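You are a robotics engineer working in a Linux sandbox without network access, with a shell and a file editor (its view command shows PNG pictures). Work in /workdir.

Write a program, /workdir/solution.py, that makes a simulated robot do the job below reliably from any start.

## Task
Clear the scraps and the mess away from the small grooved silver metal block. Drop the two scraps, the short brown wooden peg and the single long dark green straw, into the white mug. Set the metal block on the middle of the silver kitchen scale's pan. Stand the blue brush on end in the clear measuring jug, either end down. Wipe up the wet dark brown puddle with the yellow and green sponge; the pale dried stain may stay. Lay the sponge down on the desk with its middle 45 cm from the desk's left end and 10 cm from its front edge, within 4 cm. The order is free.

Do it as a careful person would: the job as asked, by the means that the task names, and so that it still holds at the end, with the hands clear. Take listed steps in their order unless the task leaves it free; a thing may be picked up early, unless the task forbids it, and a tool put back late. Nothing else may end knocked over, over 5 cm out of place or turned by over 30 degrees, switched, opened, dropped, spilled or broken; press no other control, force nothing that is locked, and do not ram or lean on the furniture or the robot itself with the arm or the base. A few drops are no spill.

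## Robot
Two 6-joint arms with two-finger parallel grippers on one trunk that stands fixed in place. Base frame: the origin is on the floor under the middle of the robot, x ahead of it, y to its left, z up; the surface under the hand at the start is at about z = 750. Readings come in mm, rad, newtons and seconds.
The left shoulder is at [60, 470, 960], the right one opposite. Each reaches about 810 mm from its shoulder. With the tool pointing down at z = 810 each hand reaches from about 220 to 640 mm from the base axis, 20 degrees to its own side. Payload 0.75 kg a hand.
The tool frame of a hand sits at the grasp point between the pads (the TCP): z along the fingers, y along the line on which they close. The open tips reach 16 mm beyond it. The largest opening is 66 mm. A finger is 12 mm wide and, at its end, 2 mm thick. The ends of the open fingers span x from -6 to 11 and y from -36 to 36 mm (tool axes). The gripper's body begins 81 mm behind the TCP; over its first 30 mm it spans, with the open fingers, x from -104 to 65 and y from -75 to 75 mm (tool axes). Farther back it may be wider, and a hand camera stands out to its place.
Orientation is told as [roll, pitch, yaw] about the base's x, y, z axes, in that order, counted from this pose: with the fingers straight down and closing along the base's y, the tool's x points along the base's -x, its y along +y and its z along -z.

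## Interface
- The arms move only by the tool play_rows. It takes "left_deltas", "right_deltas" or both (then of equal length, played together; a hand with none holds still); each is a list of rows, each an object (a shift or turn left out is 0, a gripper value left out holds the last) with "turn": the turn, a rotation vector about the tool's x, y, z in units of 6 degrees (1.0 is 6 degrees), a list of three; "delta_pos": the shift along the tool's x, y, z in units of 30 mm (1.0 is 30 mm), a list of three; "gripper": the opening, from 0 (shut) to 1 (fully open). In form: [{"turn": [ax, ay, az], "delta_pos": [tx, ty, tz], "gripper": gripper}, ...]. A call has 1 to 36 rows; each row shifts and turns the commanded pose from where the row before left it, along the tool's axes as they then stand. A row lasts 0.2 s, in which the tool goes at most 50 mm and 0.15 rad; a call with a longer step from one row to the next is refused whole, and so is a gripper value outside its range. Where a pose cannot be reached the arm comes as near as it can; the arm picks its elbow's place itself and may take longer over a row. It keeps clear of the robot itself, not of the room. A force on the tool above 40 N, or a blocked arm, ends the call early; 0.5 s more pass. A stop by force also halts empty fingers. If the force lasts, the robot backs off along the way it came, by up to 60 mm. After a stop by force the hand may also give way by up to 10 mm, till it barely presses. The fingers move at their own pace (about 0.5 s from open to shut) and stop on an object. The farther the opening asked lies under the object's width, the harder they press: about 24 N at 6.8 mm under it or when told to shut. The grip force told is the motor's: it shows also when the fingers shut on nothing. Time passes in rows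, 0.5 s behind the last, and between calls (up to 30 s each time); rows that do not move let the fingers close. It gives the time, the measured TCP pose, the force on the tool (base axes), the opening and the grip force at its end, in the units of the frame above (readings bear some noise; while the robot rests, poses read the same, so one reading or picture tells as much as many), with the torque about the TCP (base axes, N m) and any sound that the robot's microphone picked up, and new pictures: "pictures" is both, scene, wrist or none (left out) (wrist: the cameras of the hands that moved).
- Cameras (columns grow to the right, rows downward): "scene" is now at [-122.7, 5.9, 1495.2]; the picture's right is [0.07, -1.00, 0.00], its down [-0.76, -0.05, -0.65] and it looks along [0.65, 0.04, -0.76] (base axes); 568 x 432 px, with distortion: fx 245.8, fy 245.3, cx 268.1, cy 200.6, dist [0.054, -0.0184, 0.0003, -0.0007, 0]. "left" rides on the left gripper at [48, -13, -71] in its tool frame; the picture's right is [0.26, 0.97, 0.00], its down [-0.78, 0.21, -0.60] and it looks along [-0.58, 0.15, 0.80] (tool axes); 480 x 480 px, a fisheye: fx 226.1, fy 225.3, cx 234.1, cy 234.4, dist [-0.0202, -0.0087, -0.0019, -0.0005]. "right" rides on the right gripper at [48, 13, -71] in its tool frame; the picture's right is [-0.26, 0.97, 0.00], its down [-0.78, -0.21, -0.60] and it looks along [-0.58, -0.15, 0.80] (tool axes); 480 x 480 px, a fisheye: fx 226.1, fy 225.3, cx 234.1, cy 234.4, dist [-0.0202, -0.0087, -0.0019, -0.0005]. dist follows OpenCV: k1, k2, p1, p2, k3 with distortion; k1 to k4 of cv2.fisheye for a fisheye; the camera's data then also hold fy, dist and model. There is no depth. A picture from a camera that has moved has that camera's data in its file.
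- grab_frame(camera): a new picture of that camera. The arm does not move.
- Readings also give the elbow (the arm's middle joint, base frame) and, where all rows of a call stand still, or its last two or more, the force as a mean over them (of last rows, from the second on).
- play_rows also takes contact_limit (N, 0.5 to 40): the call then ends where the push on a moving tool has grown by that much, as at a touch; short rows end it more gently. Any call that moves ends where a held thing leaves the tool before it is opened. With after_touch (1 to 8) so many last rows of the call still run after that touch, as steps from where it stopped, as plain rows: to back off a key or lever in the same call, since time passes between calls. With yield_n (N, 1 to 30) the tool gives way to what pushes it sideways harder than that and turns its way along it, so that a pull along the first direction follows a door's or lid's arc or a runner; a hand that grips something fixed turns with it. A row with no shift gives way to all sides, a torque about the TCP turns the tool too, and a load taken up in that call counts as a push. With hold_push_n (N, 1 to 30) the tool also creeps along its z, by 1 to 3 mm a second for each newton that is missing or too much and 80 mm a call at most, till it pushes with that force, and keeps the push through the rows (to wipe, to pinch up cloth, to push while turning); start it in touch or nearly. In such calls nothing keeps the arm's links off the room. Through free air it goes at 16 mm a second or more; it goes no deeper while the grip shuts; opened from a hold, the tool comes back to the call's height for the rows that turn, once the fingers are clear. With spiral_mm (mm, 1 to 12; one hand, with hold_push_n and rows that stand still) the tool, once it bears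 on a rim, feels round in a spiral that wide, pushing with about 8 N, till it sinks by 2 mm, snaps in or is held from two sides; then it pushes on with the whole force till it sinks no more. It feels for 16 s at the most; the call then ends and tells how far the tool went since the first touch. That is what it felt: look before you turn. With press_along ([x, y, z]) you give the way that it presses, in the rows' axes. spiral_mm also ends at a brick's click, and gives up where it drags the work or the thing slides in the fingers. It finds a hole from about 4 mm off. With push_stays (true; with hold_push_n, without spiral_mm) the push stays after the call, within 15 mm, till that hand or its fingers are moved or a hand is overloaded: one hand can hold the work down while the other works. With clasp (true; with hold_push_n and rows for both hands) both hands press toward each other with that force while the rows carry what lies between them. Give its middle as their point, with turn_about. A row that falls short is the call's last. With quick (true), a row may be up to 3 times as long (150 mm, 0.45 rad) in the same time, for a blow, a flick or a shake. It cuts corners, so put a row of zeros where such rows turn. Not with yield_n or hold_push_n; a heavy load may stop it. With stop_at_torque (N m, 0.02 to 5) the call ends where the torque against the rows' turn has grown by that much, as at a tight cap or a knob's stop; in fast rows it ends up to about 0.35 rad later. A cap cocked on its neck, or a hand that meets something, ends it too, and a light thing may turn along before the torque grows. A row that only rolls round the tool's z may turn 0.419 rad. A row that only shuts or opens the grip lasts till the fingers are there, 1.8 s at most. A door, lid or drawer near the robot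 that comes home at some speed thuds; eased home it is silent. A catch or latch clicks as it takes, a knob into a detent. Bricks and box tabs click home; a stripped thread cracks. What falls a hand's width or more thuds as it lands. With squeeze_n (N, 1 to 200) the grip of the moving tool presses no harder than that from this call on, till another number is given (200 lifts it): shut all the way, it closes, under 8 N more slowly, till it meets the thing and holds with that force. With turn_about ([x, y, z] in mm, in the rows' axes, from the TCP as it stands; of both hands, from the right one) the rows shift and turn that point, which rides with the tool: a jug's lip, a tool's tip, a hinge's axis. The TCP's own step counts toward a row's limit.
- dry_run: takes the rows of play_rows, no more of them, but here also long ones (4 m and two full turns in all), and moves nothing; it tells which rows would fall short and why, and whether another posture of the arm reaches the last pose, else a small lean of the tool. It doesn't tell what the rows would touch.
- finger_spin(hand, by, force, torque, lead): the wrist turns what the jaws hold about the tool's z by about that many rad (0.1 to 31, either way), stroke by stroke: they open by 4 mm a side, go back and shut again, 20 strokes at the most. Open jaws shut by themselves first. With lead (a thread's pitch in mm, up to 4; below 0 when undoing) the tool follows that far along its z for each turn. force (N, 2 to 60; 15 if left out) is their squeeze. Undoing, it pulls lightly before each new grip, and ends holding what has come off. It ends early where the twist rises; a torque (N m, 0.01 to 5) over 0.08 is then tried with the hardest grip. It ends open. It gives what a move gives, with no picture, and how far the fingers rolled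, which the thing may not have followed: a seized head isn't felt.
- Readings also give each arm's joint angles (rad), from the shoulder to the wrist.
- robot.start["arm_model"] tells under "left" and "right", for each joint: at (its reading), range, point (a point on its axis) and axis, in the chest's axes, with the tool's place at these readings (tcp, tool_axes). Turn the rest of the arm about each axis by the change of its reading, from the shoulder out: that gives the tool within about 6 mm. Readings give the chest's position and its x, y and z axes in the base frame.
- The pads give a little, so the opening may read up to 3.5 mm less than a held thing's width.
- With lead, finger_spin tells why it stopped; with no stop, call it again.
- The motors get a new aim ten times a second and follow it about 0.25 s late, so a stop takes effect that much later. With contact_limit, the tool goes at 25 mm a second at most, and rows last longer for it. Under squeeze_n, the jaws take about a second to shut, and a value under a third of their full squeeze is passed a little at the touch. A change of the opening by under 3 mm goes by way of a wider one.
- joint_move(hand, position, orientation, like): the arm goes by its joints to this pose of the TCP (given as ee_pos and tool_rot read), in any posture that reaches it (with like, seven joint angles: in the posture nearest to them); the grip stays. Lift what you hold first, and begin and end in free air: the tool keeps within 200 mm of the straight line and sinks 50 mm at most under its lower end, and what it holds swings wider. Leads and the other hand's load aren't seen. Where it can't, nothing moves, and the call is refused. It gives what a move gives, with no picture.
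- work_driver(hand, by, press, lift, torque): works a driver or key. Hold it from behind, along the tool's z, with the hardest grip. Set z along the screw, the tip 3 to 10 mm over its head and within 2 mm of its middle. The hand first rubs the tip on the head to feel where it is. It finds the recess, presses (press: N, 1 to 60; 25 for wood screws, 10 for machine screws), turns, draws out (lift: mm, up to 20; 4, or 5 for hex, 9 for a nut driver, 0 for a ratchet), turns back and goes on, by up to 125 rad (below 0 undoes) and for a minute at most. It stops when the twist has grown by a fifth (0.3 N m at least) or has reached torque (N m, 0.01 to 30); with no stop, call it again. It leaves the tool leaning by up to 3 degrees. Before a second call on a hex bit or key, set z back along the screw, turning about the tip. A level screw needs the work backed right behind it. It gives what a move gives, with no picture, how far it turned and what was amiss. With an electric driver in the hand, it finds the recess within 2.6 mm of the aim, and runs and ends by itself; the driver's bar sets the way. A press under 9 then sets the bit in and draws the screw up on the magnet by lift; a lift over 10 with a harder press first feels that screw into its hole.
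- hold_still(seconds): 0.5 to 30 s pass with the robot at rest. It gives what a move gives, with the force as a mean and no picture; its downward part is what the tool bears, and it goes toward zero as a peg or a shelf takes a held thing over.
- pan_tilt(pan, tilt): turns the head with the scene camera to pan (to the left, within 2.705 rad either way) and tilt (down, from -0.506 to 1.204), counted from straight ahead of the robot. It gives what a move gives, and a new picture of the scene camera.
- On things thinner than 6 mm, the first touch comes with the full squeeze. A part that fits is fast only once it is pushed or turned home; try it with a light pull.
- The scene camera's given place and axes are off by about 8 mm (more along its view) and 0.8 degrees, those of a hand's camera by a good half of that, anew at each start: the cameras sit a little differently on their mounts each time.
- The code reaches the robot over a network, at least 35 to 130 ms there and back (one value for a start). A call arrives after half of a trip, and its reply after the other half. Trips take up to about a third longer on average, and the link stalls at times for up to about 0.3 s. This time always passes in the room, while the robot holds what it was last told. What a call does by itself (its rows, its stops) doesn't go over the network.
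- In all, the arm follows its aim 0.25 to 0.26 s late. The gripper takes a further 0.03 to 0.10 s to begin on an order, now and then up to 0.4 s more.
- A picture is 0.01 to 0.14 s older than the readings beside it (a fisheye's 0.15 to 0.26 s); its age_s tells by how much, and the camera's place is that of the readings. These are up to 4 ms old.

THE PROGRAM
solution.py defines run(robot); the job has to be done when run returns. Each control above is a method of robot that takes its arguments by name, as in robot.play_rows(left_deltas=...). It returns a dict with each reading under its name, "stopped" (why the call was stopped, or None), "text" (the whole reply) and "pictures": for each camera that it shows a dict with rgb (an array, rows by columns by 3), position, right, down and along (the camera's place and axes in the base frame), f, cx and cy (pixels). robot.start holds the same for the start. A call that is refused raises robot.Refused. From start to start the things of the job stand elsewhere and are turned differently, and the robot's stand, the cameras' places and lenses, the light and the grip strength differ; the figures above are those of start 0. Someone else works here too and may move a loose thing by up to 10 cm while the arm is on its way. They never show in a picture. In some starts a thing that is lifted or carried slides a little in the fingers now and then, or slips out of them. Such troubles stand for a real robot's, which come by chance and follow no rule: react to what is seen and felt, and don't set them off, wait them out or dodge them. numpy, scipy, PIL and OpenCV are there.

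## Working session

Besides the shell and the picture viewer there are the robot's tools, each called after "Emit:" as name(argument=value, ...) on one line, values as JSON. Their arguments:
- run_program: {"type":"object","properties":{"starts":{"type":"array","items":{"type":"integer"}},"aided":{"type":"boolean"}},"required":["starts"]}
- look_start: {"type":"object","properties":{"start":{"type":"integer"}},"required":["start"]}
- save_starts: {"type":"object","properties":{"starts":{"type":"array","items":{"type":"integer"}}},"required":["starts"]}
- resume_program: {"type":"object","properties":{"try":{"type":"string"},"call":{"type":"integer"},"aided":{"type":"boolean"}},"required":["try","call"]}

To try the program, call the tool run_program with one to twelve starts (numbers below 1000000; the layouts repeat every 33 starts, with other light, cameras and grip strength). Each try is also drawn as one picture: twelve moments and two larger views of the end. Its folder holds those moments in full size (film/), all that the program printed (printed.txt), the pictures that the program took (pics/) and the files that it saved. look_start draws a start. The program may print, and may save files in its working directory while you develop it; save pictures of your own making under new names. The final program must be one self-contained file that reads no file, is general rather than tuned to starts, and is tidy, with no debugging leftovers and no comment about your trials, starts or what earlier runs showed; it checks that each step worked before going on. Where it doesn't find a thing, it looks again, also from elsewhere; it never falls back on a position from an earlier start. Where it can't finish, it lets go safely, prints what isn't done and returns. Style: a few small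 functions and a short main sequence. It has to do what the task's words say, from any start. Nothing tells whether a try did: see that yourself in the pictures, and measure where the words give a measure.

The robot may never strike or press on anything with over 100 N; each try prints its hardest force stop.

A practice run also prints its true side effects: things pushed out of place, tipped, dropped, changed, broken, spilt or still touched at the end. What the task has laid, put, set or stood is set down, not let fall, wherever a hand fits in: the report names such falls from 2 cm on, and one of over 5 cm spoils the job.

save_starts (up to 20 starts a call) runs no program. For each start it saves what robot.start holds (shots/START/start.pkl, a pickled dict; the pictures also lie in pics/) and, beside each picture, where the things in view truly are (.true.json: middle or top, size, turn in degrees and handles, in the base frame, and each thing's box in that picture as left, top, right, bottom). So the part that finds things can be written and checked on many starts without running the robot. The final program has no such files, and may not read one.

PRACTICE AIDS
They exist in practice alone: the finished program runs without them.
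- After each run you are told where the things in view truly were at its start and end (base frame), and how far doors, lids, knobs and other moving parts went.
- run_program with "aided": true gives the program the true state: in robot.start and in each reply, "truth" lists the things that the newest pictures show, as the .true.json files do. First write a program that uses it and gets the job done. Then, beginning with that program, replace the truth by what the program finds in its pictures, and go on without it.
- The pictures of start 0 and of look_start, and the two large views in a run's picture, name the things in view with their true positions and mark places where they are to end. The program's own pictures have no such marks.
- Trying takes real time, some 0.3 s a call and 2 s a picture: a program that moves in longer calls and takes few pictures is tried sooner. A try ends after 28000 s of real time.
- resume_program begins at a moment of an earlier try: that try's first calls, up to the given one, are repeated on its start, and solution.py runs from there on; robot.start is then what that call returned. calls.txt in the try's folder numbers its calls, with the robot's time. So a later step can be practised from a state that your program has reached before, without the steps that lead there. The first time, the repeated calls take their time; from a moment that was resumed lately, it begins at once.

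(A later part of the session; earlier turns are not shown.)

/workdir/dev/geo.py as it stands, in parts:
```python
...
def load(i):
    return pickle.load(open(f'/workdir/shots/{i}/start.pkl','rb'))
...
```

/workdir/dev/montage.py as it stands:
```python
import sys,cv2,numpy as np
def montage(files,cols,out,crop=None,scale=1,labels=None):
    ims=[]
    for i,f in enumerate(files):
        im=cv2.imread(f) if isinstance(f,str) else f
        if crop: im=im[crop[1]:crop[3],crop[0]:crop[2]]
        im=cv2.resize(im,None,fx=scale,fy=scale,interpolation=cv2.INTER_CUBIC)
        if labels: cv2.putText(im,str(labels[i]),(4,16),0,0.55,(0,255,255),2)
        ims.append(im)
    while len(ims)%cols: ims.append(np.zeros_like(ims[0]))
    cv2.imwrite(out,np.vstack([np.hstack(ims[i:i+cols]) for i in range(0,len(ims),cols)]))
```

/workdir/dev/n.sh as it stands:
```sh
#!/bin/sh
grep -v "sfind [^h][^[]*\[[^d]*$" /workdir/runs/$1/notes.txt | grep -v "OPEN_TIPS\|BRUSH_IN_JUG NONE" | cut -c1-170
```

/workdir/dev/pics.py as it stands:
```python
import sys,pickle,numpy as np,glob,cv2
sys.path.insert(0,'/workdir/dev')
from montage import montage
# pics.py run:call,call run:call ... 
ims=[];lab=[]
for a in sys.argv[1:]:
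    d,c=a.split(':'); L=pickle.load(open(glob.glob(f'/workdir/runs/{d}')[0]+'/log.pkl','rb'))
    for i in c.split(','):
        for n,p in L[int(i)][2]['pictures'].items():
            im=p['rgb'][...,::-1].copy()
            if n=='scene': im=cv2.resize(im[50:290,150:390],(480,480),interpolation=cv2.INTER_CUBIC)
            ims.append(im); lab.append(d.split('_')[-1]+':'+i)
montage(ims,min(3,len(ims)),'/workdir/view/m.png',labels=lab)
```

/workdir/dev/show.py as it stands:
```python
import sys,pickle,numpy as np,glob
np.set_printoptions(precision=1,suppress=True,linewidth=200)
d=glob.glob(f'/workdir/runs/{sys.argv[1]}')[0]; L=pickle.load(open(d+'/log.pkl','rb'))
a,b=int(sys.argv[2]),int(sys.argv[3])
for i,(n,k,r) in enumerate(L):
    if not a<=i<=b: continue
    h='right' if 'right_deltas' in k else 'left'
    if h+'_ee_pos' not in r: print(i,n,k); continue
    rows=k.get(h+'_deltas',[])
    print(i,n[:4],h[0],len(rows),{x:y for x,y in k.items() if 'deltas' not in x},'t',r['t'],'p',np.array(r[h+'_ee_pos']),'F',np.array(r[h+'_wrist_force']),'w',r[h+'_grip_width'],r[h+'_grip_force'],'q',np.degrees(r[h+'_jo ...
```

View /workdir/runs/017_start20/film.png

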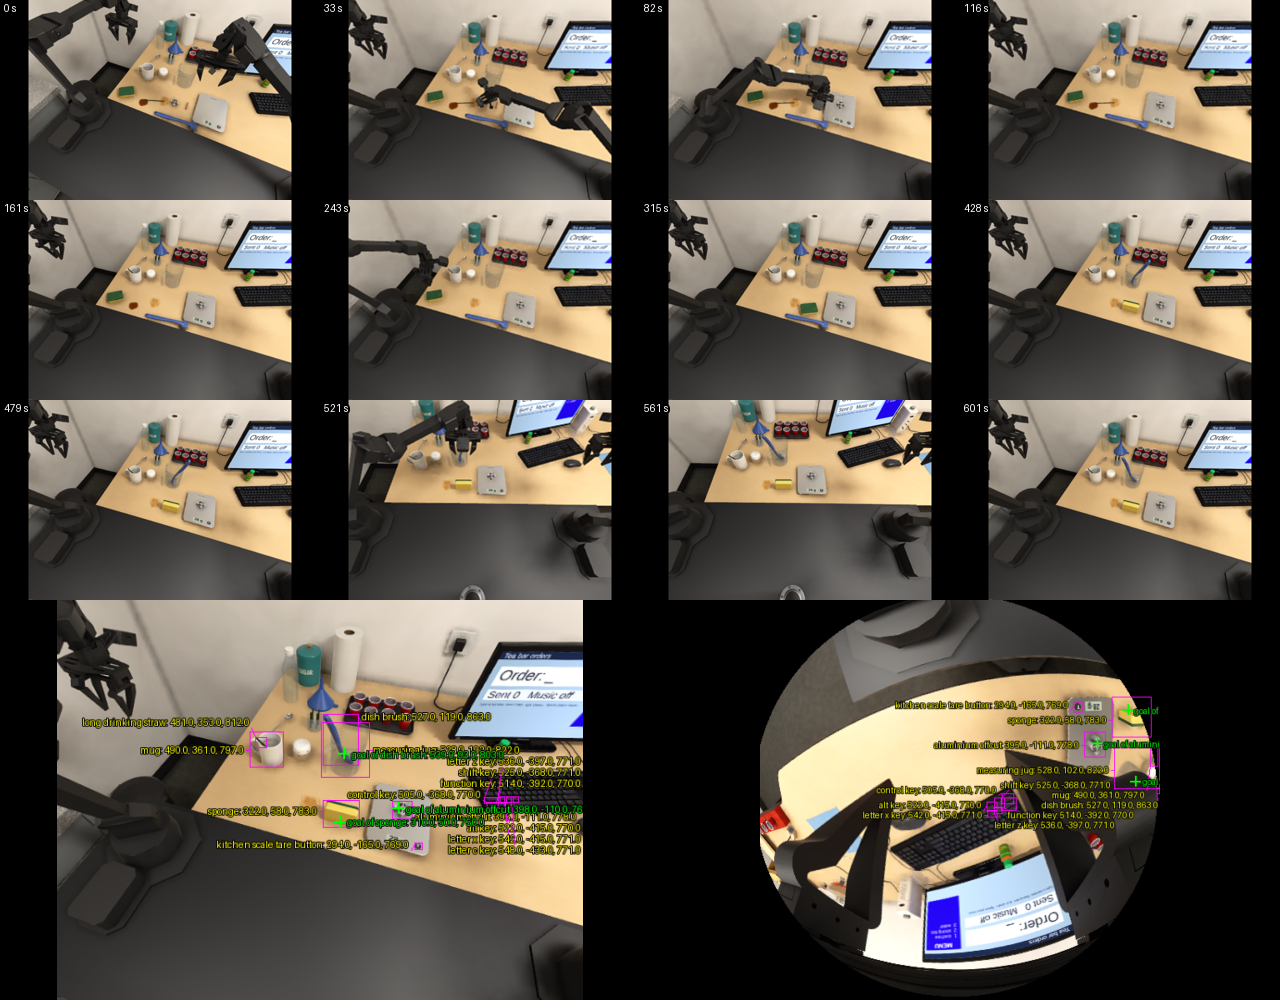

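```bash
cd /workdir; python dev/show.py 017_start16 10 20 | sed 's/np.float64//g' | cut -c1-260; echo; python dev/show.py 017_start3 12 22| sed 's/np.float64//g' | cut -c1-260; echo;  python dev/show.py 017_start3 112 128| sed 's/np.float64//g' | cut -c1-260; echo; python dev/show.py 017_start22 128 152| sed 's/np.float64//g' | cut -c1-260
```

```text
10 grab_frame {'camera': 'left'}
11 play l 3 {'squeeze_n': 200} t 23.4 p [412.4 139.6 801.8] F [-0.5  1.2  4.5] w 60.0 0.1 q [ 53.  38.  89. -31.  57. 107.] 
12 play l 1 {} t 24.1 p [405.2 137.7 792.7] F [-10.1  16.    2.8] w 60.0 0.2 q [ 54.  39.  89. -31.  57. 109.] 
13 play l 1 {} t 24.9 p [405.4 134.2 780.6] F [-9.4 15.3  4.8] w 60.0 0.1 q [ 54.  41.  87. -31.  57. 110.] 
14 play l 10 {'hold_push_n': 6, 'press_along': [(0.4226182617406995), (0.0), (0.9063077870366502)]} t 27.4 p [406.1 132.4 770.5] F [-12.7  16.1  11.3] w 61.6 2.6 q [ 55.  43.  87. -32.  56. 110.] 
15 play l 10 {'hold_push_n': 6, 'press_along': [(0.4226182617406995), (0.0), (0.9063077870366502)]} t 30.0 p [406.3 132.2 770.5] F [-7.4  7.9 11.9] w 61.6 3.2 q [ 55.  43.  87. -32.  56. 110.] 
16 play l 3 {'squeeze_n': 200} t 30.9 p [405.9 132.1 770.5] F [-4.3  5.   2.5] w 51.2 0.1 q [ 55.  43.  87. -31.  56. 110.] stopped in row 1 (left hand): the force on the tool passed its limit at 40 
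17 play l 3 {'squeeze_n': 200} t 32.2 p [405.9 131.9 770.4] F [ 4.1 -5.8  0.7] w 66.0 0.1 q [ 55.  43.  87. -31.  56. 110.] 
18 play l 10 {} t 34.8 p [404.7 132.9 954.9] F [-1.5  1.8 -9.5] w 66.0 0.0 q [ 55.  27.  76. -26.  80.  96.] 
19 play l 17 {} t 38.8 p [ 246.2  598.8 1075.7] F [ -7.1  -5.  -10.3] w 66.0 0.2 q [-36. -25. 111.   1.  94. -36.] 
20 pan_ l 0 {'pan': 0.3, 'tilt': 0.92} t 39.8 p [ 246.3  600.2 1076.3] F [ -7.2  -6.7 -10.3] w 66.0 0.1 q [-36. -25. 111.   1.  94. -36.] 

12 play r 1 {} t 26.1 p [424.7  39.7 868.5] F [2.  6.1 4. ] w 65.9 0.1 q [ 59.  48.  55. -17.  57.  43.] 
13 play r 5 {} t 27.7 p [425.5  40.3 800.8] F [-2.1 -1.   5.5] w 65.9 0.1 q [ 59.  54.  58. -19.  49.  46.] 
14 grab_frame {'camera': 'right'}
15 play r 3 {'squeeze_n': 200} t 29.4 p [425.6  40.  799.2] F [0.7 1.3 3.6] w 60.1 0.1 q [ 59.  54.  58. -19.  49.  46.] 
16 play r 1 {} t 30.2 p [422.7  38.6 792. ] F [3.  4.  4.9] w 60.1 0.1 q [ 59.  54.  60. -20.  47.  48.] 
17 play r 2 {} t 31.1 p [420.2  38.9 773.9] F [ -5.7 -10.4   5.6] w 60.1 0.2 q [ 59.  55.  60. -21.  46.  49.] 
18 play r 10 {'hold_push_n': 6, 'press_along': [(0.4226182617406994), (0.0), (0.9063077870366499)]} t 33.7 p [420.6  39.8 768. ] F [-11.  -16.1  11.1] w 60.8 2.1 q [ 59.  56.  59. -21.  45.  50.] 
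19 play r 3 {'squeeze_n': 200} t 34.5 p [422.3  38.2 768. ] F [-2.6 -4.2  0.5] w 45.9 0.1 q [ 59.  56.  59. -21.  45.  50.] stopped in row 1 (right hand): the force on the tool passed its limit at 40
20 play r 3 {'squeeze_n': 200} t 35.8 p [422.3  38.5 768.3] F [-1.5 -3.6  0.5] w 65.9 0.1 q [ 59.  56.  59. -21.  45.  50.] 
21 play r 5 {} t 37.4 p [419.7  34.1 829. ] F [ 0.2  0.1 -8.1] w 65.9 0.0 q [ 59.  50.  58. -19.  54.  46.] 
22 play r 19 {} t 41.8 p [ 248.9 -451.7 1072. ] F [ 3.5  0.2 -7.4] w 65.9 0.0 q [  4. -32. 117.   1.  96.   4.] 

112 play l 5 {} t 205.6 p [432.8 350.9 816. ] F [ 3.8 -1.9  6.7] w 65.7 0.1 q [ 21.  19. 117. -11.  37.  50.] 
113 grab_frame {'camera': 'left'}
114 play l 3 {'squeeze_n': 200} t 207.6 p [432.2 351.  815.4] F [ 2.6 -0.9  6.2] w 65.7 0.1 q [ 21.  19. 117. -11.  37.  50.] 
115 play l 2 {} t 208.6 p [433.6 352.8 800.8] F [ 3.8 -3.6  6.7] w 65.7 0.1 q [ 21.  21. 117. -11.  35.  51.] 
116 play l 1 {} t 209.4 p [433.9 353.  795.2] F [ 0.5 -0.8  6.8] w 65.7 0.0 q [ 21.  21. 117. -11.  34.  52.] 
117 play l 2 {} t 210.3 p [435.  353.3 777.6] F [ 3.9 -1.7  7.6] w 65.7 0.1 q [ 21.  24. 117. -12.  31.  52.] 
118 play l 3 {'squeeze_n': 8} t 213.1 p [434.6 354.7 776.2] F [ 0.1 -0.6  6.5] w 47.2 5.3 q [ 20.  24. 117. -12.  31.  53.] 
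119 play l 8 {} t 215.4 p [427.9 356.2 911.9] F [ -0.8   0.3 -10.7] w 40.6 6.6 q [ 21.   8. 110.  -8.  57.  46.] 
120 play l 6 {} t 217.1 p [331.1 211.1 920.6] F [-5.3  6.9 -7. ] w 39.9 6.4 q [ 48.   5. 112.  -9.  58.  52.] 
121 play l 9 {} t 219.5 p [334.  206.  809.1] F [ 2.  -4.1  6.8] w 39.9 6.6 q [ 48.  18. 119. -13.  36.  58.] 
122 play l 2 {} t 220.4 p [333.7 206.3 790.5] F [ 2.5 -2.7  5.7] w 39.9 6.4 q [ 48.  21. 120. -14.  33.  60.] 
123 play l 10 {'hold_push_n': 4, 'press_along': [(0.17364817766693033), (0.0), (0.9848077530122081)]} t 223.0 p [334.4 205.6 775.5] F [ 0.7 -3.3 10.3] w 40.2 7.0 q [ 48.  23. 120. -15.  30.  61.] 
124 play l 10 {'hold_push_n': 4, 'press_along': [(0.17364817766693033), (0.0), (0.9848077530122081)]} t 225.5 p [334.7 205.6 774.4] F [-0.1  0.2  9.9] w 40.5 7.2 q [ 48.  24. 120. -15.  30.  61.] 
125 play l 36 {'hold_push_n': 4, 'press_along': [(0.17364817766693033), (0.0), (0.9848077530122081)]} t 232.3 p [334.8 231.8 767.4] F [  6.9 -10.3   2.1] w 37.8 6.8 q [ 45.  23. 124. -17.  27.  60.] stopped in row 31 (left hand): the force on the tool passed i
126 play l 9 {} t 234.6 p [332.1 237.7 919.8] F [ -0.9   0.7 -10.4] w 37.0 7.6 q [ 45.   2. 116.  -9.  57.  50.] 
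127 play l 6 {} t 236.4 p [430.7 355.3 930.8] F [-14.5   5.2  -3.8] w 37.0 7.2 q [ 20.   6. 109.  -7.  58.  45.] 
128 play l 9 {} t 238.8 p [436.6 354.5 815.1] F [ 4.4 -1.5  6.3] w 37.0 7.9 q [ 20.  19. 116. -10.  38.  50.] 

128 grab_frame {'camera': 'left'}
129 play l 3 {'squeeze_n': 200} t 242.8 p [447.2 426.4 812.2] F [3.9 0.9 7.9] w 65.2 0.1 q [  6.  24. 107.   1.  53.  12.] 
130 play l 2 {} t 243.8 p [448.3 431.8 797.2] F [ 0.3 -0.5  6.1] w 65.5 0.0 q [  5.  27. 107.   1.  52.  12.] 
131 play l 1 {} t 244.6 p [447.8 434.8 791.4] F [-9.4 -0.1  7.1] w 65.5 0.1 q [  5.  27. 107.   1.  51.  12.] 
132 play l 2 {} t 245.5 p [450.9 435.5 775.8] F [-14.7   1.2   8.9] w 65.5 0.0 q [  5.  30. 106.   1.  49.  12.] 
133 play l 3 {'squeeze_n': 8} t 249.5 p [454.1 434.3 775.3] F [-2.   0.9  6.3] w 24.9 4.7 q [  5.  30. 106.   2.  49.  11.] 
134 play l 8 {} t 251.8 p [450.2 435.6 911.4] F [-1.1  0.6 -9.4] w 24.9 5.3 q [ 5. 16. 98.  1. 73. 12.] 
135 play l 27 {} t 257.9 p [264.9 365.4 925.2] F [12.8 -6.1  0.5] w 24.9 4.5 q [  31.  -19.  137.   -5.   61. -116.] 
136 play l 9 {} t 260.3 p [270.9 362.3 809.2] F [ 0.3 -2.2  6.8] w 24.9 5.1 q [  31.    1.  146.   -9.   30. -111.] 
137 play l 2 {} t 261.3 p [269.8 364.5 790.3] F [ 3.5 -3.8  7.9] w 24.9 4.8 q [  31.    5.  147.  -11.   25. -109.] 
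138 play l 10 {'hold_push_n': 4, 'press_along': [(-0.08715574274765818), (3.469446951953614e-18), (0.9961946980917457)]} t 263.9 p [270.3 364.3 780.2] F [ 3.4 -3.4  9.3] w 24.9 5.4 q [  31.    7.  148.  -12.   22. -108.] 
139 play l 10 {'hold_push_n': 4, 'press_along': [(-0.08715574274765818), (3.469446951953614e-18), (0.9961946980917457)]} t 266.5 p [270.9 364.4 771.7] F [ 2.1 -2.2  9.5] w 24.9 5.3 q [  31.    9.  148.  -14.   20. -107.] 
140 play l 10 {'hold_push_n': 4, 'press_along': [(-0.08715574274765818), (3.469446951953614e-18), (0.9961946980917457)]} t 269.1 p [271.1 364.9 770.7] F [ 0.9 -1.4 12. ] w 24.9 5.5 q [  30.    9.  148.  -14.   20. -106.] 
141 play l 36 {'hold_push_n': 4, 'press_along': [(-0.08715574274765818), (3.469446951953614e-18), (0.9961946980917457)]} t 273.2 p [270.  350.6 766.5] F [ 5.7 -5.6  4.2] w 25.8 5.4 q [  34.   12.  146.  -14.   22. -102.] stopped in row 18 (left hand): the forc
142 play l 9 {} t 275.6 p [265.9 352.5 921.9] F [  1.6   0.7 -11.3] w 24.1 5.5 q [  34.  -17.  136.   -6.   60. -112.] 
143 play l 27 {} t 281.6 p [447.6 434.2 930.4] F [-16.5   0.8  -2.8] w 24.1 5.8 q [ 5. 13. 98.  2. 73. 11.] 
144 play l 9 {} t 284.0 p [453.2 435.3 813.5] F [ 3.3 -0.1  5.7] w 24.1 5.6 q [  4.  25. 105.   2.  54.  10.] 
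145 play l 2 {} t 285.0 p [450.6 435.5 790.6] F [ 3.9 -1.3  6.2] w 24.1 5.8 q [  4.  27. 107.   2.  50.  10.] 
146 play l 10 {'hold_push_n': 2, 'press_along': [(-0.08715574274765818), (-8.673617379884035e-19), (0.9961946980917455)]} t 287.6 p [450.5 435.6 780.8] F [4.2 0.2 6.1] w 24.1 5.9 q [  4.  29. 107.   2.  48.  10.] 
147 play l 10 {'hold_push_n': 2, 'press_along': [(-0.08715574274765818), (-8.673617379884035e-19), (0.9961946980917455)]} t 290.2 p [451.1 435.5 774.5] F [-0.3  0.2 10.2] w 24.1 5.3 q [  4.  30. 107.   2.  47.  10.] 
148 play l 10 {'hold_push_n': 2, 'press_along': [(-0.08715574274765818), (-8.673617379884035e-19), (0.9961946980917455)]} t 292.8 p [451.1 435.4 774.3] F [1.  0.1 9.8] w 24.1 5.7 q [  4.  30. 107.   2.  47.  10.] 
149 play l 3 {'squeeze_n': 200} t 294.2 p [451.2 435.8 774.4] F [-4.4  1.7  9.7] w 65.8 0.1 q [  4.  30. 107.   2.  47.  10.] 
150 play l 8 {} t 296.4 p [440.4 436.4 834.8] F [ -2.1   0.2 -10.5] w 65.8 0.0 q [  4.  22. 106.   2.  59.  10.] 
151 play l 4 {} t 297.8 p [442.  438.2 910.8] F [-0.8 -0.5 -9.6] w 65.8 0.0 q [  4.  15. 100.   2.  72.  11.] 
152 play l 11 {} t 300.6 p [ 246.8  604.1 1066.2] F [  1.4   1.4 -10.4] w 65.8 0.1 q [-36. -23. 112.   1.  93. -36.] 
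```

```bash
cd /workdir; dev/n.sh 017_start3 | grep -v BLOCK_ON_PAN | cut -c1-150 | sed -n '/SURVEY t.*.brush., .sponge.\] wet [1-9]/,$p' | head -120
```

```text
#106 SURVEY t 188.2 ['block', 'brush', 'sponge'] wet 207 block off [-0.4  5.   0. ]
   plan left 1.87 [416.9 363.  778.2  17.   10. ] room 1.87 
   plan right -inf [424.7 365.4 776.2  17.  -20. ] room -0.3 
   plan left 1.87 [416.9 363.  778.2  17.   10. ] room 1.87 
   #110 wfind sponge  [432.  352.1 752.2] 21.0 0.81 d [-1.5 -1.2]
   #113 wfind sponge  [433.9 353.3 749.4] 21.6 0.72 d [1.9 1.2]
#118 PICKED sponge left w 47.2 5.3 offset [17.1 -9.6]
   plan left 36.12 [349.7  14.9 778.2 -57.5  10. ] room 16.12 
   plan left 36.43 [316.5 216.  778.2   0.   10. ] room 21.41 
#124 touch left [334.7 205.6 774.4] load low 745.19
#125 STOP stopped in row 31 (left hand): the force on the tool passed its limit at 40 N (the readings are from after the stop); the commanded pose is 
PRINT #125 the left arm was stopped in row 31 (left hand): the force on the tool passed its limit at 40 N (the readings are from after the stop); the 
#133 touch left [436.1 353.5 770.5] load low 741.69
   #138 wet 0
#138 SURVEY t 258.8 ['block', 'brush', 'sponge'] wet 0 block off [-0.4  5.   0. ]
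   plan left 12.62 [393.  362.7 776.2 194.  -20. ] room 11.23 
   plan right -inf [419.8 369.4 776.2  14.  -20. ] room 1.55 
   plan left 12.62 [393.  362.7 776.2 194.  -20. ] room 11.23 
   #142 wfind sponge  [429.5 359.2 751.5] 17.4 0.79 d [0.2 1.3]
   #145 wfind sponge  [432.1 361.1 751. ] 17.4 0.79 d [2.5 1.8]
#150 PICKED sponge left w 46.1 5.5 offset [20.4 -6. ]
   plan left 23.44 [352.5  34.7 775.2  82.5 -20. ] room 22.24 
#157 touch left [370.4  26.7 775.9] load low 750.32
   #161 wet 0
#161 SURVEY t 315.8 ['block', 'brush', 'sponge'] wet 0 block off [-0.4  5.   0. ]
   plan left 29.95 [341.5  23.8 778.  261.6   0. ] room 10.76 
   plan right 25.88 [341.6  24.5 778.1  81.6  15. ] room 10.85 
   plan left 29.95 [341.5  23.8 778.  261.6   0. ] room 10.76 
   #165 wfind sponge  [358.9  19.5 753.5] 85.6 0.78 d [-0.7  1.7]
   #168 wfind sponge  [360.8  18.7 752.2] 86.2 0.76 d [ 2.  -0.8]
#173 PICKED sponge left w 43.4 5.2 offset [19.4 -7.7]
   plan left 34.07 [352.2  13.8 781.2 -57.5   0. ] room 15.51 
#179 touch left [369.2   4.7 791.7] load low 759.98
   #183 wet 0
#183 SURVEY t 363.8 ['block', 'brush', 'sponge'] wet 0 block off [-0.3  5.3  0. ]
   plan left 45.92 [374.   23.5 778.2 -63.4   5. ] room 31.62 
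   plan right 35.99 [369.5  32.5 777.9 116.6  20. ] room 31.8 
   plan left 45.92 [374.   23.5 778.2 -63.4   5. ] room 31.62 
   #187 wfind sponge  [384.4  27.1 753.3] -61.2 0.79 d [-2.1 -0.4]
   #190 wfind sponge  [385.9  26.2 750.8] -61.4 0.74 d [ 1.5 -0.9]
#195 PICKED sponge left w 43.3 5.5 offset [18.1 -9.3]
   plan left 35.53 [359.3   4.6 781.4 -57.4   5. ] room 15.53 
#201 touch left [374.8  -6.4 788. ] load low 755.91
   #205 wet 0
#205 SURVEY t 411.0 ['block', 'brush', 'sponge'] wet 0 block off [-0.3  5.   0. ]
   plan left 29.11 [269.1 123.2 764.8  91.2 -15. ] room 47.93 
   plan right 12.43 [269.3 113.5 765.9  91.2  20. ] room 26.17 
   plan left 29.11 [269.1 123.2 764.8  91.2 -15. ] room 47.93 
   #210 wfind BRUSH_HANDLE  [289.9  12.9 750. ] -87.22 0.91 d [  0.7 -10.2]
   #213 wfind BRUSH_HANDLE  [294.2   9.9 750. ] -85.97 0.96 d [ 4.3 -3. ]
#218 touch left [288.3 100.6 765.3] load low 750.46
#220 STOP stopped in row 1 (left hand): the force on the tool passed its limit at 40 N (the readings are from after the stop); the commanded pose is n
PRINT #220 the left arm was stopped in row 1 (left hand): the force on the tool passed its limit at 40 N (the readings are from after the stop); the c
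   #223 wet 0
#223 SURVEY t 450.4 ['block', 'brush', 'sponge'] wet 0 block off [-0.3  5.   0. ]
   plan left 29.15 [269.  121.8 764.8  91.4 -15. ] room 47.17 
   plan right 12.34 [269.2 112.1 765.9  91.4  20. ] room 25.75 
   plan left 29.15 [269.  121.8 764.8  91.4 -15. ] room 47.17 
   #228 wfind BRUSH_HANDLE  [290.   10.4 750. ] -87.02 0.9 d [  0.5 -11.4]
   #231 wfind BRUSH_HANDLE  [291.7  10.  750. ] -86.93 0.97 d [ 1.7 -0.4]
#236 touch left [288.4 101.1 765. ] load low 750.27
PRINT #238 the fingers missed the brush
   #241 wet 0
#241 SURVEY t 490.7 ['block', 'brush', 'sponge'] wet 0 block off [-0.4  5.   0. ]
   plan left 29.1 [269.1 123.4 764.8  91.2 -15. ] room 48.4 
   plan right 11.84 [269.3 115.1 766.1  91.2  15. ] room 29.1 
   plan left 29.1 [269.1 123.4 764.8  91.2 -15. ] room 48.4 
   #246 wfind BRUSH_HANDLE  [290.5  11.5 750. ] -86.88 0.91 d [  1.3 -11.9]
   #249 wfind BRUSH_HANDLE  [292.1   9.8 750. ] -86.8 0.97 d [ 1.6 -1.7]
#254 touch left [288.3 101.7 764.8] load low 750.1
#256 STOP stopped in row 1 (left hand): the force on the tool passed its limit at 40 N (the readings are from after the stop); the commanded pose is n
PRINT #256 the left arm was stopped in row 1 (left hand): the force on the tool passed its limit at 40 N (the readings are from after the stop); the c
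   #259 wet 0
#259 SURVEY t 530.7 ['block', 'brush', 'sponge'] wet 0 block off [-0.3  5.3  0. ]
   plan left 29.08 [269.  123.3 764.8  91.3 -15. ] room 48.4 
   plan right 11.87 [269.2 115.  766.1  91.3  15. ] room 29.1 
   plan left 29.08 [269.  123.3 764.8  91.3 -15. ] room 48.4 
   #264 wfind BRUSH_HANDLE  [289.7  11.1 750. ] -87.07 0.9 d [  0.5 -12.2]
   #267 wfind BRUSH_HANDLE  [291.2   9.7 750. ] -87.32 0.97 d [ 1.5 -1.4]
#272 touch left [287.6 101.7 765.1] load low 750.29
#274 STOP stopped in row 1 (left hand): the force on the tool passed its limit at 40 N (the readings are from after the stop); the commanded pose is n
PRINT #274 the left arm was stopped in row 1 (left hand): the force on the tool passed its limit at 40 N (the readings are from after the stop); the c
   #277 wet 0
#277 SURVEY t 570.4 ['block', 'brush', 'sponge'] wet 0 block off [-0.4  5.   0. ]
   plan left 46.4 [368.8  31.6 778.  -58.4   0. ] room 28.23 
   plan right 34.72 [369.1  31.1 777.9 121.6  20. ] room 32.14 
   plan left 46.4 [368.8  31.6 778.  -58.4   0. ] room 28.23 
   #281 wfind sponge  [382.6  25.4 752.5] -55.6 0.79 d [-3.1  0.1]
   #284 wfind sponge  [384.8  25.  750.8] -56.0 0.74 d [ 2.2 -0.4]
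#289 PICKED sponge left w 43.3 5.7 offset [17.9 -8.8]
   plan left 33.98 [354.3  14.8 781.6 -57.4   0. ] room 15.53 
#295 touch left [371.7   4.2 792.6] load low 760.28
   #299 wet 0
#299 SURVEY t 618.2 ['block', 'brush', 'sponge'] wet 0 block off [-0.3  5.3  0. ]
   plan left 39.99 [353.1  20.1 778.  -59.4   0. ] room 22.01 
   plan right 36.59 [359.6   9.2 777.9 120.6  20. ] room 27.54 
   plan left 39.99 [353.1  20.1 778.  -59.4   0. ] room 22.01 
   #303 wfind sponge  [367.4  14.1 752.7] -56.8 0.78 d [-2.6  0.7]
   #306 wfind sponge  [368.6  13.8 751.4] -56.2 0.73 d [ 1.3 -0.4]
#311 PICKED sponge left w 44.4 5.2 offset [17.1 -8.6]
   plan left 33.53 [353.9  12.4 782.  -57.4   0. ] room 15.6 
#317 touch left [369.8   3.1 789.9] load low 757.31
   #321 wet 0
#321 SURVEY t 664.9 ['block', 'brush', 'sponge'] wet 0 block off [-0.3  5.3  0. ]
   plan left 29.16 [269.1 122.  764.8  91.3 -15. ] room 45.28 
   plan right 10.94 [269.3 112.4 765.9  91.3  20. ] room 24.42 
   plan left 29.16 [269.1 122.  764.8  91.3 -15. ] room 45.28 
   #326 wfind BRUSH_HANDLE  [291.9  10.8 750. ] -86.92 0.9 d [  2.6 -11. ]
   #329 wfind BRUSH_HANDLE  [293.5  10.1 750. ] -86.83 0.97 d [ 1.6 -0.7]
#334 touch left [289.  102.4 765.2] load low 750.45
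PRINT #336 the fingers missed the brush
   #339 wet 0
#339 SURVEY t 706.7 ['block', 'brush', 'sponge'] wet 0 block off [-0.3  5.3  0. ]
   plan left 29.16 [269.1 122.  764.8  91.3 -15. ] room 45.17 
   plan right 10.79 [269.3 112.4 765.9  91.3  20. ] room 24.27 
   plan left 29.16 [269.1 122.  764.8  91.3 -15. ] room 45.17 
   #344 wfind BRUSH_HANDLE  [292.   11.4 750. ] -87.08 0.92 d [  2.7 -10.4]
   #347 wfind BRUSH_HANDLE  [293.2   9.9 750. ] -87.17 0.96 d [ 1.2 -1.5]
#352 touch left [289.2 101.5 765.1] load low 750.29
PRINT #354 the fingers missed the brush
```

```bash
cd /workdir; python dev/show.py 017_start3 211 240 | sed 's/np.float64//g; s/.press_along.: [^]]*\]//' | cut -c1-220; python - <<'E'
import pickle
L=pickle.load(open('/workdir/runs/017_start3/log.pkl','rb'))
for i in (19,125,220): print(L[i][2]['text'][:900]); print()
E
```

```text
211 play l 1 {} t 426.4 p [282.8 110.1 873.8] F [-7.7 12.3  2. ] w 65.9 0.1 q [ 54.  14. 110.  12.  44. 139.] 
212 play l 5 {} t 428.0 p [286.7 102.6 812. ] F [ 2.8 -3.9  6.6] w 65.9 0.0 q [ 55.  23. 111.  14.  33. 136.] 
213 grab_frame {'camera': 'left'}
214 play l 3 {'squeeze_n': 200} t 429.6 p [285.9 102.9 810.7] F [ 2.  -3.9  6.7] w 48.0 0.0 q [ 55.  23. 112.  15.  33. 135.] 
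215 play l 1 {} t 430.4 p [285.3 103.8 797.6] F [-3.4  7.9  5.1] w 48.0 0.0 q [ 55.  25. 112.  15.  32. 137.] 
216 play l 2 {} t 431.3 p [286.7 102.  781.6] F [-8.4 10.7  5.9] w 48.0 0.1 q [ 55.  27. 111.  15.  30. 136.] 
217 play l 10 {'hold_push_n': 6, } t 433.9 p [288.2 100.7 765.3] F [-7.3 11.3 13. ] w 46.8 0.0 q [ 55.  30. 111.  17.  27. 135.] 
218 play l 10 {'hold_push_n': 6, } t 436.4 p [288.3 100.6 765.3] F [-8.  11.1 14.3] w 46.8 0.1 q [ 55.  30. 111.  17.  27. 135.] 
219 play l 3 {'squeeze_n': 200} t 442.4 p [285.8  99.9 765.2] F [-8.2 11.1 18.3] w 40.3 24.2 q [ 55.  30. 111.  17.  28. 133.] 
220 play l 3 {'squeeze_n': 200} t 443.2 p [285.9  99.3 765. ] F [ 1.2 -1.6  0.8] w 51.0 0.2 q [ 55.  30. 111.  17.  27. 134.] stopped in row 1 (left hand): the force on the tool passed its limit at 40 
221 play l 6 {} t 445.0 p [283.1 104.  855. ] F [ -0.5   2.5 -10.7] w 51.2 0.2 q [ 55.  18. 109.  12.  43. 140.] 
222 play l 19 {} t 449.3 p [ 248.9  597.6 1073.9] F [-7.8 -6.  -9.7] w 51.2 0.0 q [-35. -24. 111.   1.  94. -35.] 
223 pan_ l 0 {'pan': 0.3, 'tilt': 0.92} t 450.4 p [ 248.8  599.  1074.6] F [-6.9 -6.4 -9.9] w 51.2 0.0 q [-35. -24. 111.   1.  94. -35.] 
224 play l 3 {'squeeze_n': 200} t 458.9 p [ 249.1  599.7 1076. ] F [-0.5 -1.   1.2] w 65.9 0.1 q [-35. -24. 111.   1.  94. -35.] 
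225 play l 18 {} t 463.1 p [286.1 117.7 908.4] F [-7.1 12.3  1.2] w 65.9 0.1 q [ 53.  10. 108.  12.  50. 138.] 
226 play l 1 {} t 463.9 p [286.5 116.7 908.4] F [-7.8 11.1 -3.7] w 65.9 0.1 q [ 53.  10. 108.  12.  50. 138.] 
227 play l 2 {} t 464.8 p [289.  111.3 887.8] F [ 2.9 -3.2  6.4] w 65.9 0.0 q [ 53.  13. 109.  12.  45. 137.] 
228 grab_frame {'camera': 'left'}
229 play l 1 {} t 466.0 p [281.8 106.6 882.8] F [-7.6 12.5  1.9] w 65.9 0.0 q [ 55.  14. 109.  12.  45. 140.] 
230 play l 6 {} t 467.8 p [285.3 100.5 813.4] F [ 3.4 -2.5  5.6] w 65.9 0.1 q [ 55.  23. 112.  15.  33. 136.] 
231 grab_frame {'camera': 'left'}
232 play l 3 {'squeeze_n': 200} t 469.4 p [285.  101.1 811.4] F [-1.4  3.9  3.7] w 48.0 0.0 q [ 55.  23. 112.  15.  33. 136.] 
233 play l 1 {} t 470.2 p [285.5 101.1 800.3] F [ 0.9 -2.8  6.6] w 48.0 0.0 q [ 55.  24. 112.  16.  32. 135.] 
234 play l 2 {} t 471.1 p [287.3 101.4 782.8] F [ 0.2 -2.6  6.4] w 48.0 0.0 q [ 55.  27. 112.  17.  29. 133.] 
235 play l 10 {'hold_push_n': 6, } t 473.7 p [288.5 101.  765. ] F [-2.3  4.6 14.3] w 47.0 0.0 q [ 54.  30. 112.  19.  26. 132.] 
236 play l 10 {'hold_push_n': 6, } t 476.2 p [288.4 101.1 765. ] F [-3.8  4.4 13.9] w 47.2 0.1 q [ 54.  30. 112.  19.  26. 132.] 
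237 play l 3 {'squeeze_n': 200} t 482.2 p [286.8 100.6 765.2] F [-5.4  8.2 13.3] w 42.4 24.3 q [ 55.  30. 112.  19.  26. 131.] 
238 play l 3 {'squeeze_n': 200} t 483.5 p [286.6 100.2 765.2] F [-0.2 -0.4  9.9] w 47.9 0.0 q [ 55.  30. 112.  19.  26. 131.] 
239 play l 6 {} t 485.3 p [283.3 108.6 847.3] F [ -2.5   1.6 -11.1] w 48.4 0.0 q [ 54.  18. 110.  12.  41. 139.] 
240 play l 19 {} t 489.7 p [ 246.8  602.2 1065.9] F [ -8.2  -5.3 -10.1] w 48.4 0.1 q [-36. -24. 113.   1.  92. -36.] 
t: 34.5
left_ee_pos: [248.4, 600.1, 1077.7]
left_tool_rot: [-0.017, -0.005, 0.005]
left_wrist_force: [-0.5, -0.5, -1.3]
left_mean force: [-1.94, -1.61, -0.42]
left_moment: [0.17, -0.24, 0.0]
left_grip_width: 65.9
left_grip_force: 0.1
left_joint angles: [-0.618, -0.424, 0.0, 1.93, 0.016, 1.642, -0.613]
left_elbow: [4.0, 430.2, 1258.1]
right_ee_pos: [422.3, 38.2, 768.0]
right_tool_rot: [0.005, -0.447, 0.375]
right_wrist_force: [-2.6, -4.2, 0.5]
right_mean force: [-11.07, -16.58, 11.4]
right_moment: [0.08, 0.08, -0.06]
right_grip_width: 45.9
right_grip_force: 0.1
right_joint angles: [1.035, 0.979, 0.0, 1.037, -0.374, 0.794, 0.874]
right_elbow: [203.9, -226.8, 1078.0]
right joints allow a turn about the tool's z of: [2.094, -3.84]
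chest position: [-0.0, -0.1, 960.1]
chest axes: [[1.0, 0.0, 0.0], [0.0, 1.0, 0.0], [0.0, 0.0, 1.0]]
head pan, tilt: [0.3, 0.92]
stops so far: 1, the hardest at 40 

t: 232.3
left_ee_pos: [334.8, 231.8, 767.4]
left_tool_rot: [0.0, -0.187, 0.014]
left_wrist_force: [6.9, -10.3, 2.1]
left_moment: [0.35, 0.28, 0.17]
left_grip_width: 37.8
left_grip_force: 6.8
left_joint angles: [0.787, 0.398, 0.0, 2.157, -0.295, 0.473, 1.054]
left_elbow: [180.9, 348.8, 1214.0]
right_ee_pos: [246.4, -460.5, 1063.8]
right_tool_rot: [0.028, -0.005, 0.002]
right_wrist_force: [0.0, 0.7, -0.3]
right_moment: [0.0, -0.01, -0.01]
right_grip_width: 65.0
right_grip_force: 0.1
right_joint angles: [0.021, -0.578, 0.0, 2.082, 0.028, 1.632, 0.019]
right_elbow: [-54.0, -472.0, 1244.0]
left joints allow a turn about the tool's z of: [4.014, -1.92]
chest position: [-0.1, -0.2, 960.1]
chest axes: [[1.0, 0.0, 0.0001], [0.0, 1.0, 0.0001], [-0.0001, -0.0001, 1.0]]
head pan, tilt: [0.3, 0.92]
stops so far: 2, the hardest at 40 N
stopped in row 31 (left hand): the force on the tool passed its li

t: 443.2
left_ee_pos: [285.9, 99.3, 765.0]
left_tool_rot: [-0.004, 0.258, 1.623]
left_wrist_force: [1.2, -1.6, 0.8]
left_mean force: [-9.01, 10.67, 16.9]
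left_moment: [-0.18, -0.26, 0.11]
left_grip_width: 51.0
left_grip_force: 0.2
left_joint angles: [0.963, 0.518, 0.0, 1.941, 0.293, 0.476, 2.339]
left_elbow: [174.2, 305.1, 1191.1]
right_ee_pos: [246.4, -460.5, 1063.9]
right_tool_rot: [0.028, -0.008, 0.003]
right_wrist_force: [-0.4, -0.7, 0.3]
right_mean force: [0.04, 0.03, 0.39]
right_moment: [-0.01, -0.03, 0.02]
right_grip_width: 65.0
right_grip_force: 0.0
right_joint angles: [0.021, -0.578, 0.0, 2.082, 0.028, 1.632, 0.019]
right_elbow: [-54.0, -472.0, 1244.0]
left joints allow a turn about the tool's z of: [5.411, -0.698]
chest position: [-0.1, -0.1, 960.1]
chest axes: [[1.0, 0.0, 0.0001], [0.0, 1.0, 0.0], [-0.0001, 0.0, 1.0]]
head pan, tilt: [0.3, 0.92]
stops so far: 3, the hardest at
```

```bash
cd /workdir; ls runs/017_start3; ls runs/017_start3/pics | head; tail -30 runs/017_start3/calls.txt | cut -c1-200 | head -5; cat runs/017_start3/*.txt | grep -i "hardest\|force stop" | head
```

```text
calls.txt
film
film.png
log.pkl
notes.txt
pics
printed.txt
solution.py
000_left.json
000_left.png
000_right.json
000_right.png
000_scene.json
000_scene.png
004_scene.json
004_scene.png
011_right.json
011_right.png
328 683.9 s play_rows
329 684.0 s grab_frame
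330 685.4 s play_rows
331 686.1 s play_rows
332 687.1 s play_rows
```

```bash
cd /workdir; python dev/show.py 017_start20 162 178 | sed 's/np.float64//g; s/.press_along.: [^]]*\]//' | cut -c1-200; python dev/pics.py 017_start20:92,148,165 017_start22:128 017_start3:168,231; dev/n.sh 017_start16 | grep -i "sponge\|STOP\|touch" | cut -c1-150 | head -40
```

```text
162 grab_frame {'camera': 'left'}
163 play l 1 {} t 331.5 p [316.5  41.5 875.7] F [-8.6 15.7 -0.6] w 65.7 0.0 q [59. 34. 75.  0. 71. -2.] 
164 play l 5 {} t 333.1 p [317.1  37.6 816.4] F [ 2.7 -2.4  4.9] w 65.7 0.0 q [59. 39. 78.  0. 63. -2.] 
165 grab_frame {'camera': 'left'}
166 play l 3 {'squeeze_n': 200} t 335.3 p [316.6  37.9 815.3] F [ 1.7 -2.1  5.3] w 65.7 0.0 q [59. 39. 78.  0. 63. -2.] 
167 play l 2 {} t 336.2 p [314.4  40.2 799.7] F [ 2.  -2.9  4.8] w 65.7 0.0 q [59. 40. 80.  0. 60. -1.] 
168 play l 1 {} t 337.0 p [314.7  41.4 795.8] F [ 0.3 -3.1  5.3] w 65.7 0.0 q [59. 41. 80.  0. 59. -1.] 
169 play l 2 {} t 338.0 p [317.5  41.8 778.8] F [-0.2  0.1  6.6] w 65.7 0.8 q [59. 43. 80. -0. 57. -1.] 
170 play l 3 {'squeeze_n': 8} t 342.1 p [315.1  44.  772.8] F [-4.5  7.5  2.9] w 25.1 5.1 q [59. 43. 81.  0. 57. -1.] 
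171 play l 6 {} t 343.9 p [314.3  46.8 862.6] F [ 0.3 -0.5 -8.2] w 24.2 6.1 q [59. 35. 76.  0. 71. -1.] 
172 play l 4 {} t 345.3 p [316.8  33.5 881.1] F [-7.  13.3 -1. ] w 23.9 5.8 q [ 59.  35.  72.   0.  73. -19.] 
173 play l 6 {} t 347.1 p [317.2  31.5 808.2] F [-1.1 -0.4  4.4] w 23.9 5.7 q [ 59.  41.  76.   0.  62. -19.] 
174 play l 1 {} t 347.8 p [317.7  31.1 796.6] F [ 0.6 -1.6  4.2] w 23.9 5.7 q [ 59.  42.  77.   0.  61. -19.] 
175 play l 10 {'hold_push_n': 2, } t 350.4 p [317.8  31.1 780.3] F [-0.2 -0.2  4.7] w 23.9 5.5 q [ 59.  44.  77.   0.  59. -19.] 
176 play l 10 {'hold_push_n': 2, } t 353.0 p [318.4  29.9 772.2] F [-1.2  1.8  7.8] w 23.9 6.4 q [ 59.  45.  77.   0.  58. -19.] 
177 play l 10 {'hold_push_n': 2, } t 355.6 p [318.3  30.1 771.8] F [-1.8  1.2  7.7] w 23.9 5.7 q [ 59.  45.  77.   0.  58. -19.] 
178 play l 3 {'squeeze_n': 200} t 356.9 p [317.3  31.9 767.4] F [-5.8  9.9  2.5] w 66.0 0.0 q [ 59.  45.  77.   0.  58. -19.] 
#3 SURVEY t 4.3 ['block', 'brush', 'peg', 'sponge', 'straw'] wet 196
#15 touch left [406.3 132.2 770.5] load low 755.01
#16 STOP stopped in row 1 (left hand): the force on the tool passed its limit at 40 N (the readings are from after the stop); the commanded pose is no
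PRINT #16 the left arm was stopped in row 1 (left hand): the force on the tool passed its limit at 40 N (the readings are from after the stop); the co
#20 SURVEY t 39.8 ['block', 'brush', 'peg', 'sponge', 'straw'] wet 192
#31 touch left [411.  134.1 770.6] load low 755.06
#38 touch left [314.8  95.4 768.7] load low 752.68
#43 SURVEY t 88.9 ['block', 'brush', 'peg', 'sponge', 'straw'] wet 196
#55 touch right [306.3  89.6 770.4] load low 754.81
#62 touch right [392.3 -52.9 787.7] load low 772.02
#66 SURVEY t 132.7 ['block', 'brush', 'peg', 'sponge', 'straw'] wet 192 block off [-2.8  6.4  0. ]
#78 touch left [367.3  83.7 765.9] load low 750.19
#94 SURVEY t 187.0 ['block', 'brush', 'sponge', 'straw'] wet 194 block off [-3.   6.2  0. ]
#106 touch left [337.2 232.3 768.7] load low 754.44
#123 SURVEY t 240.2 ['block', 'brush', 'sponge'] wet 218 block off [-2.2  6.1  0. ]
   #127 wfind sponge  [419.5 507.  749.5] -40.6 0.78 d [-6.  -4.4]
   #130 wfind sponge  [422.8 505.5 747.3] -41.0 0.79 d [ 3.3 -1.5]
#135 PICKED sponge left w 41.6 5.6 offset [ 8.  -6.9]
#141 touch left [287.1 358.5 789.5] load low 757.94
#150 touch left [328.  101.8 790.9] load low 760.09
   #160 wfind sponge  [324.2 136.7 741. ] -146.0 0.24 d [33. 52.]
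#162 SURVEY t 346.7 ['block', 'brush', 'peg', 'sponge'] wet 0 block off [-3.6  5.9  0. ] sponge off [-32.8 -22.3]
   #166 wfind sponge  [255.7  92.5 748.4] -151.2 0.24 d [-37.5  10.1]
   #169 wfind sponge  [325.1 133.3 748.3] -147.8 0.22 d [69.4 40.9]
   #176 wfind sponge NONE [320.9 109.4 750. ] 35.0 0.06
   #179 wfind sponge NONE [303.  117.4 750. ] 42.6 0.09
   #182 wfind sponge NONE [329.6 101.9 750. ] 32.2 0.11
PRINT #182 the sponge is nowhere to be seen
#196 touch left [241.8 198.3 765.3] load low 749.57
#213 touch left [480.1  93.8 953.9] load low 747.27
#232 touch left [305.3 308.7 772.7] load low 757.6
PRINT #289 Not done: the peg is not in the mug; the sponge is not in its place
```

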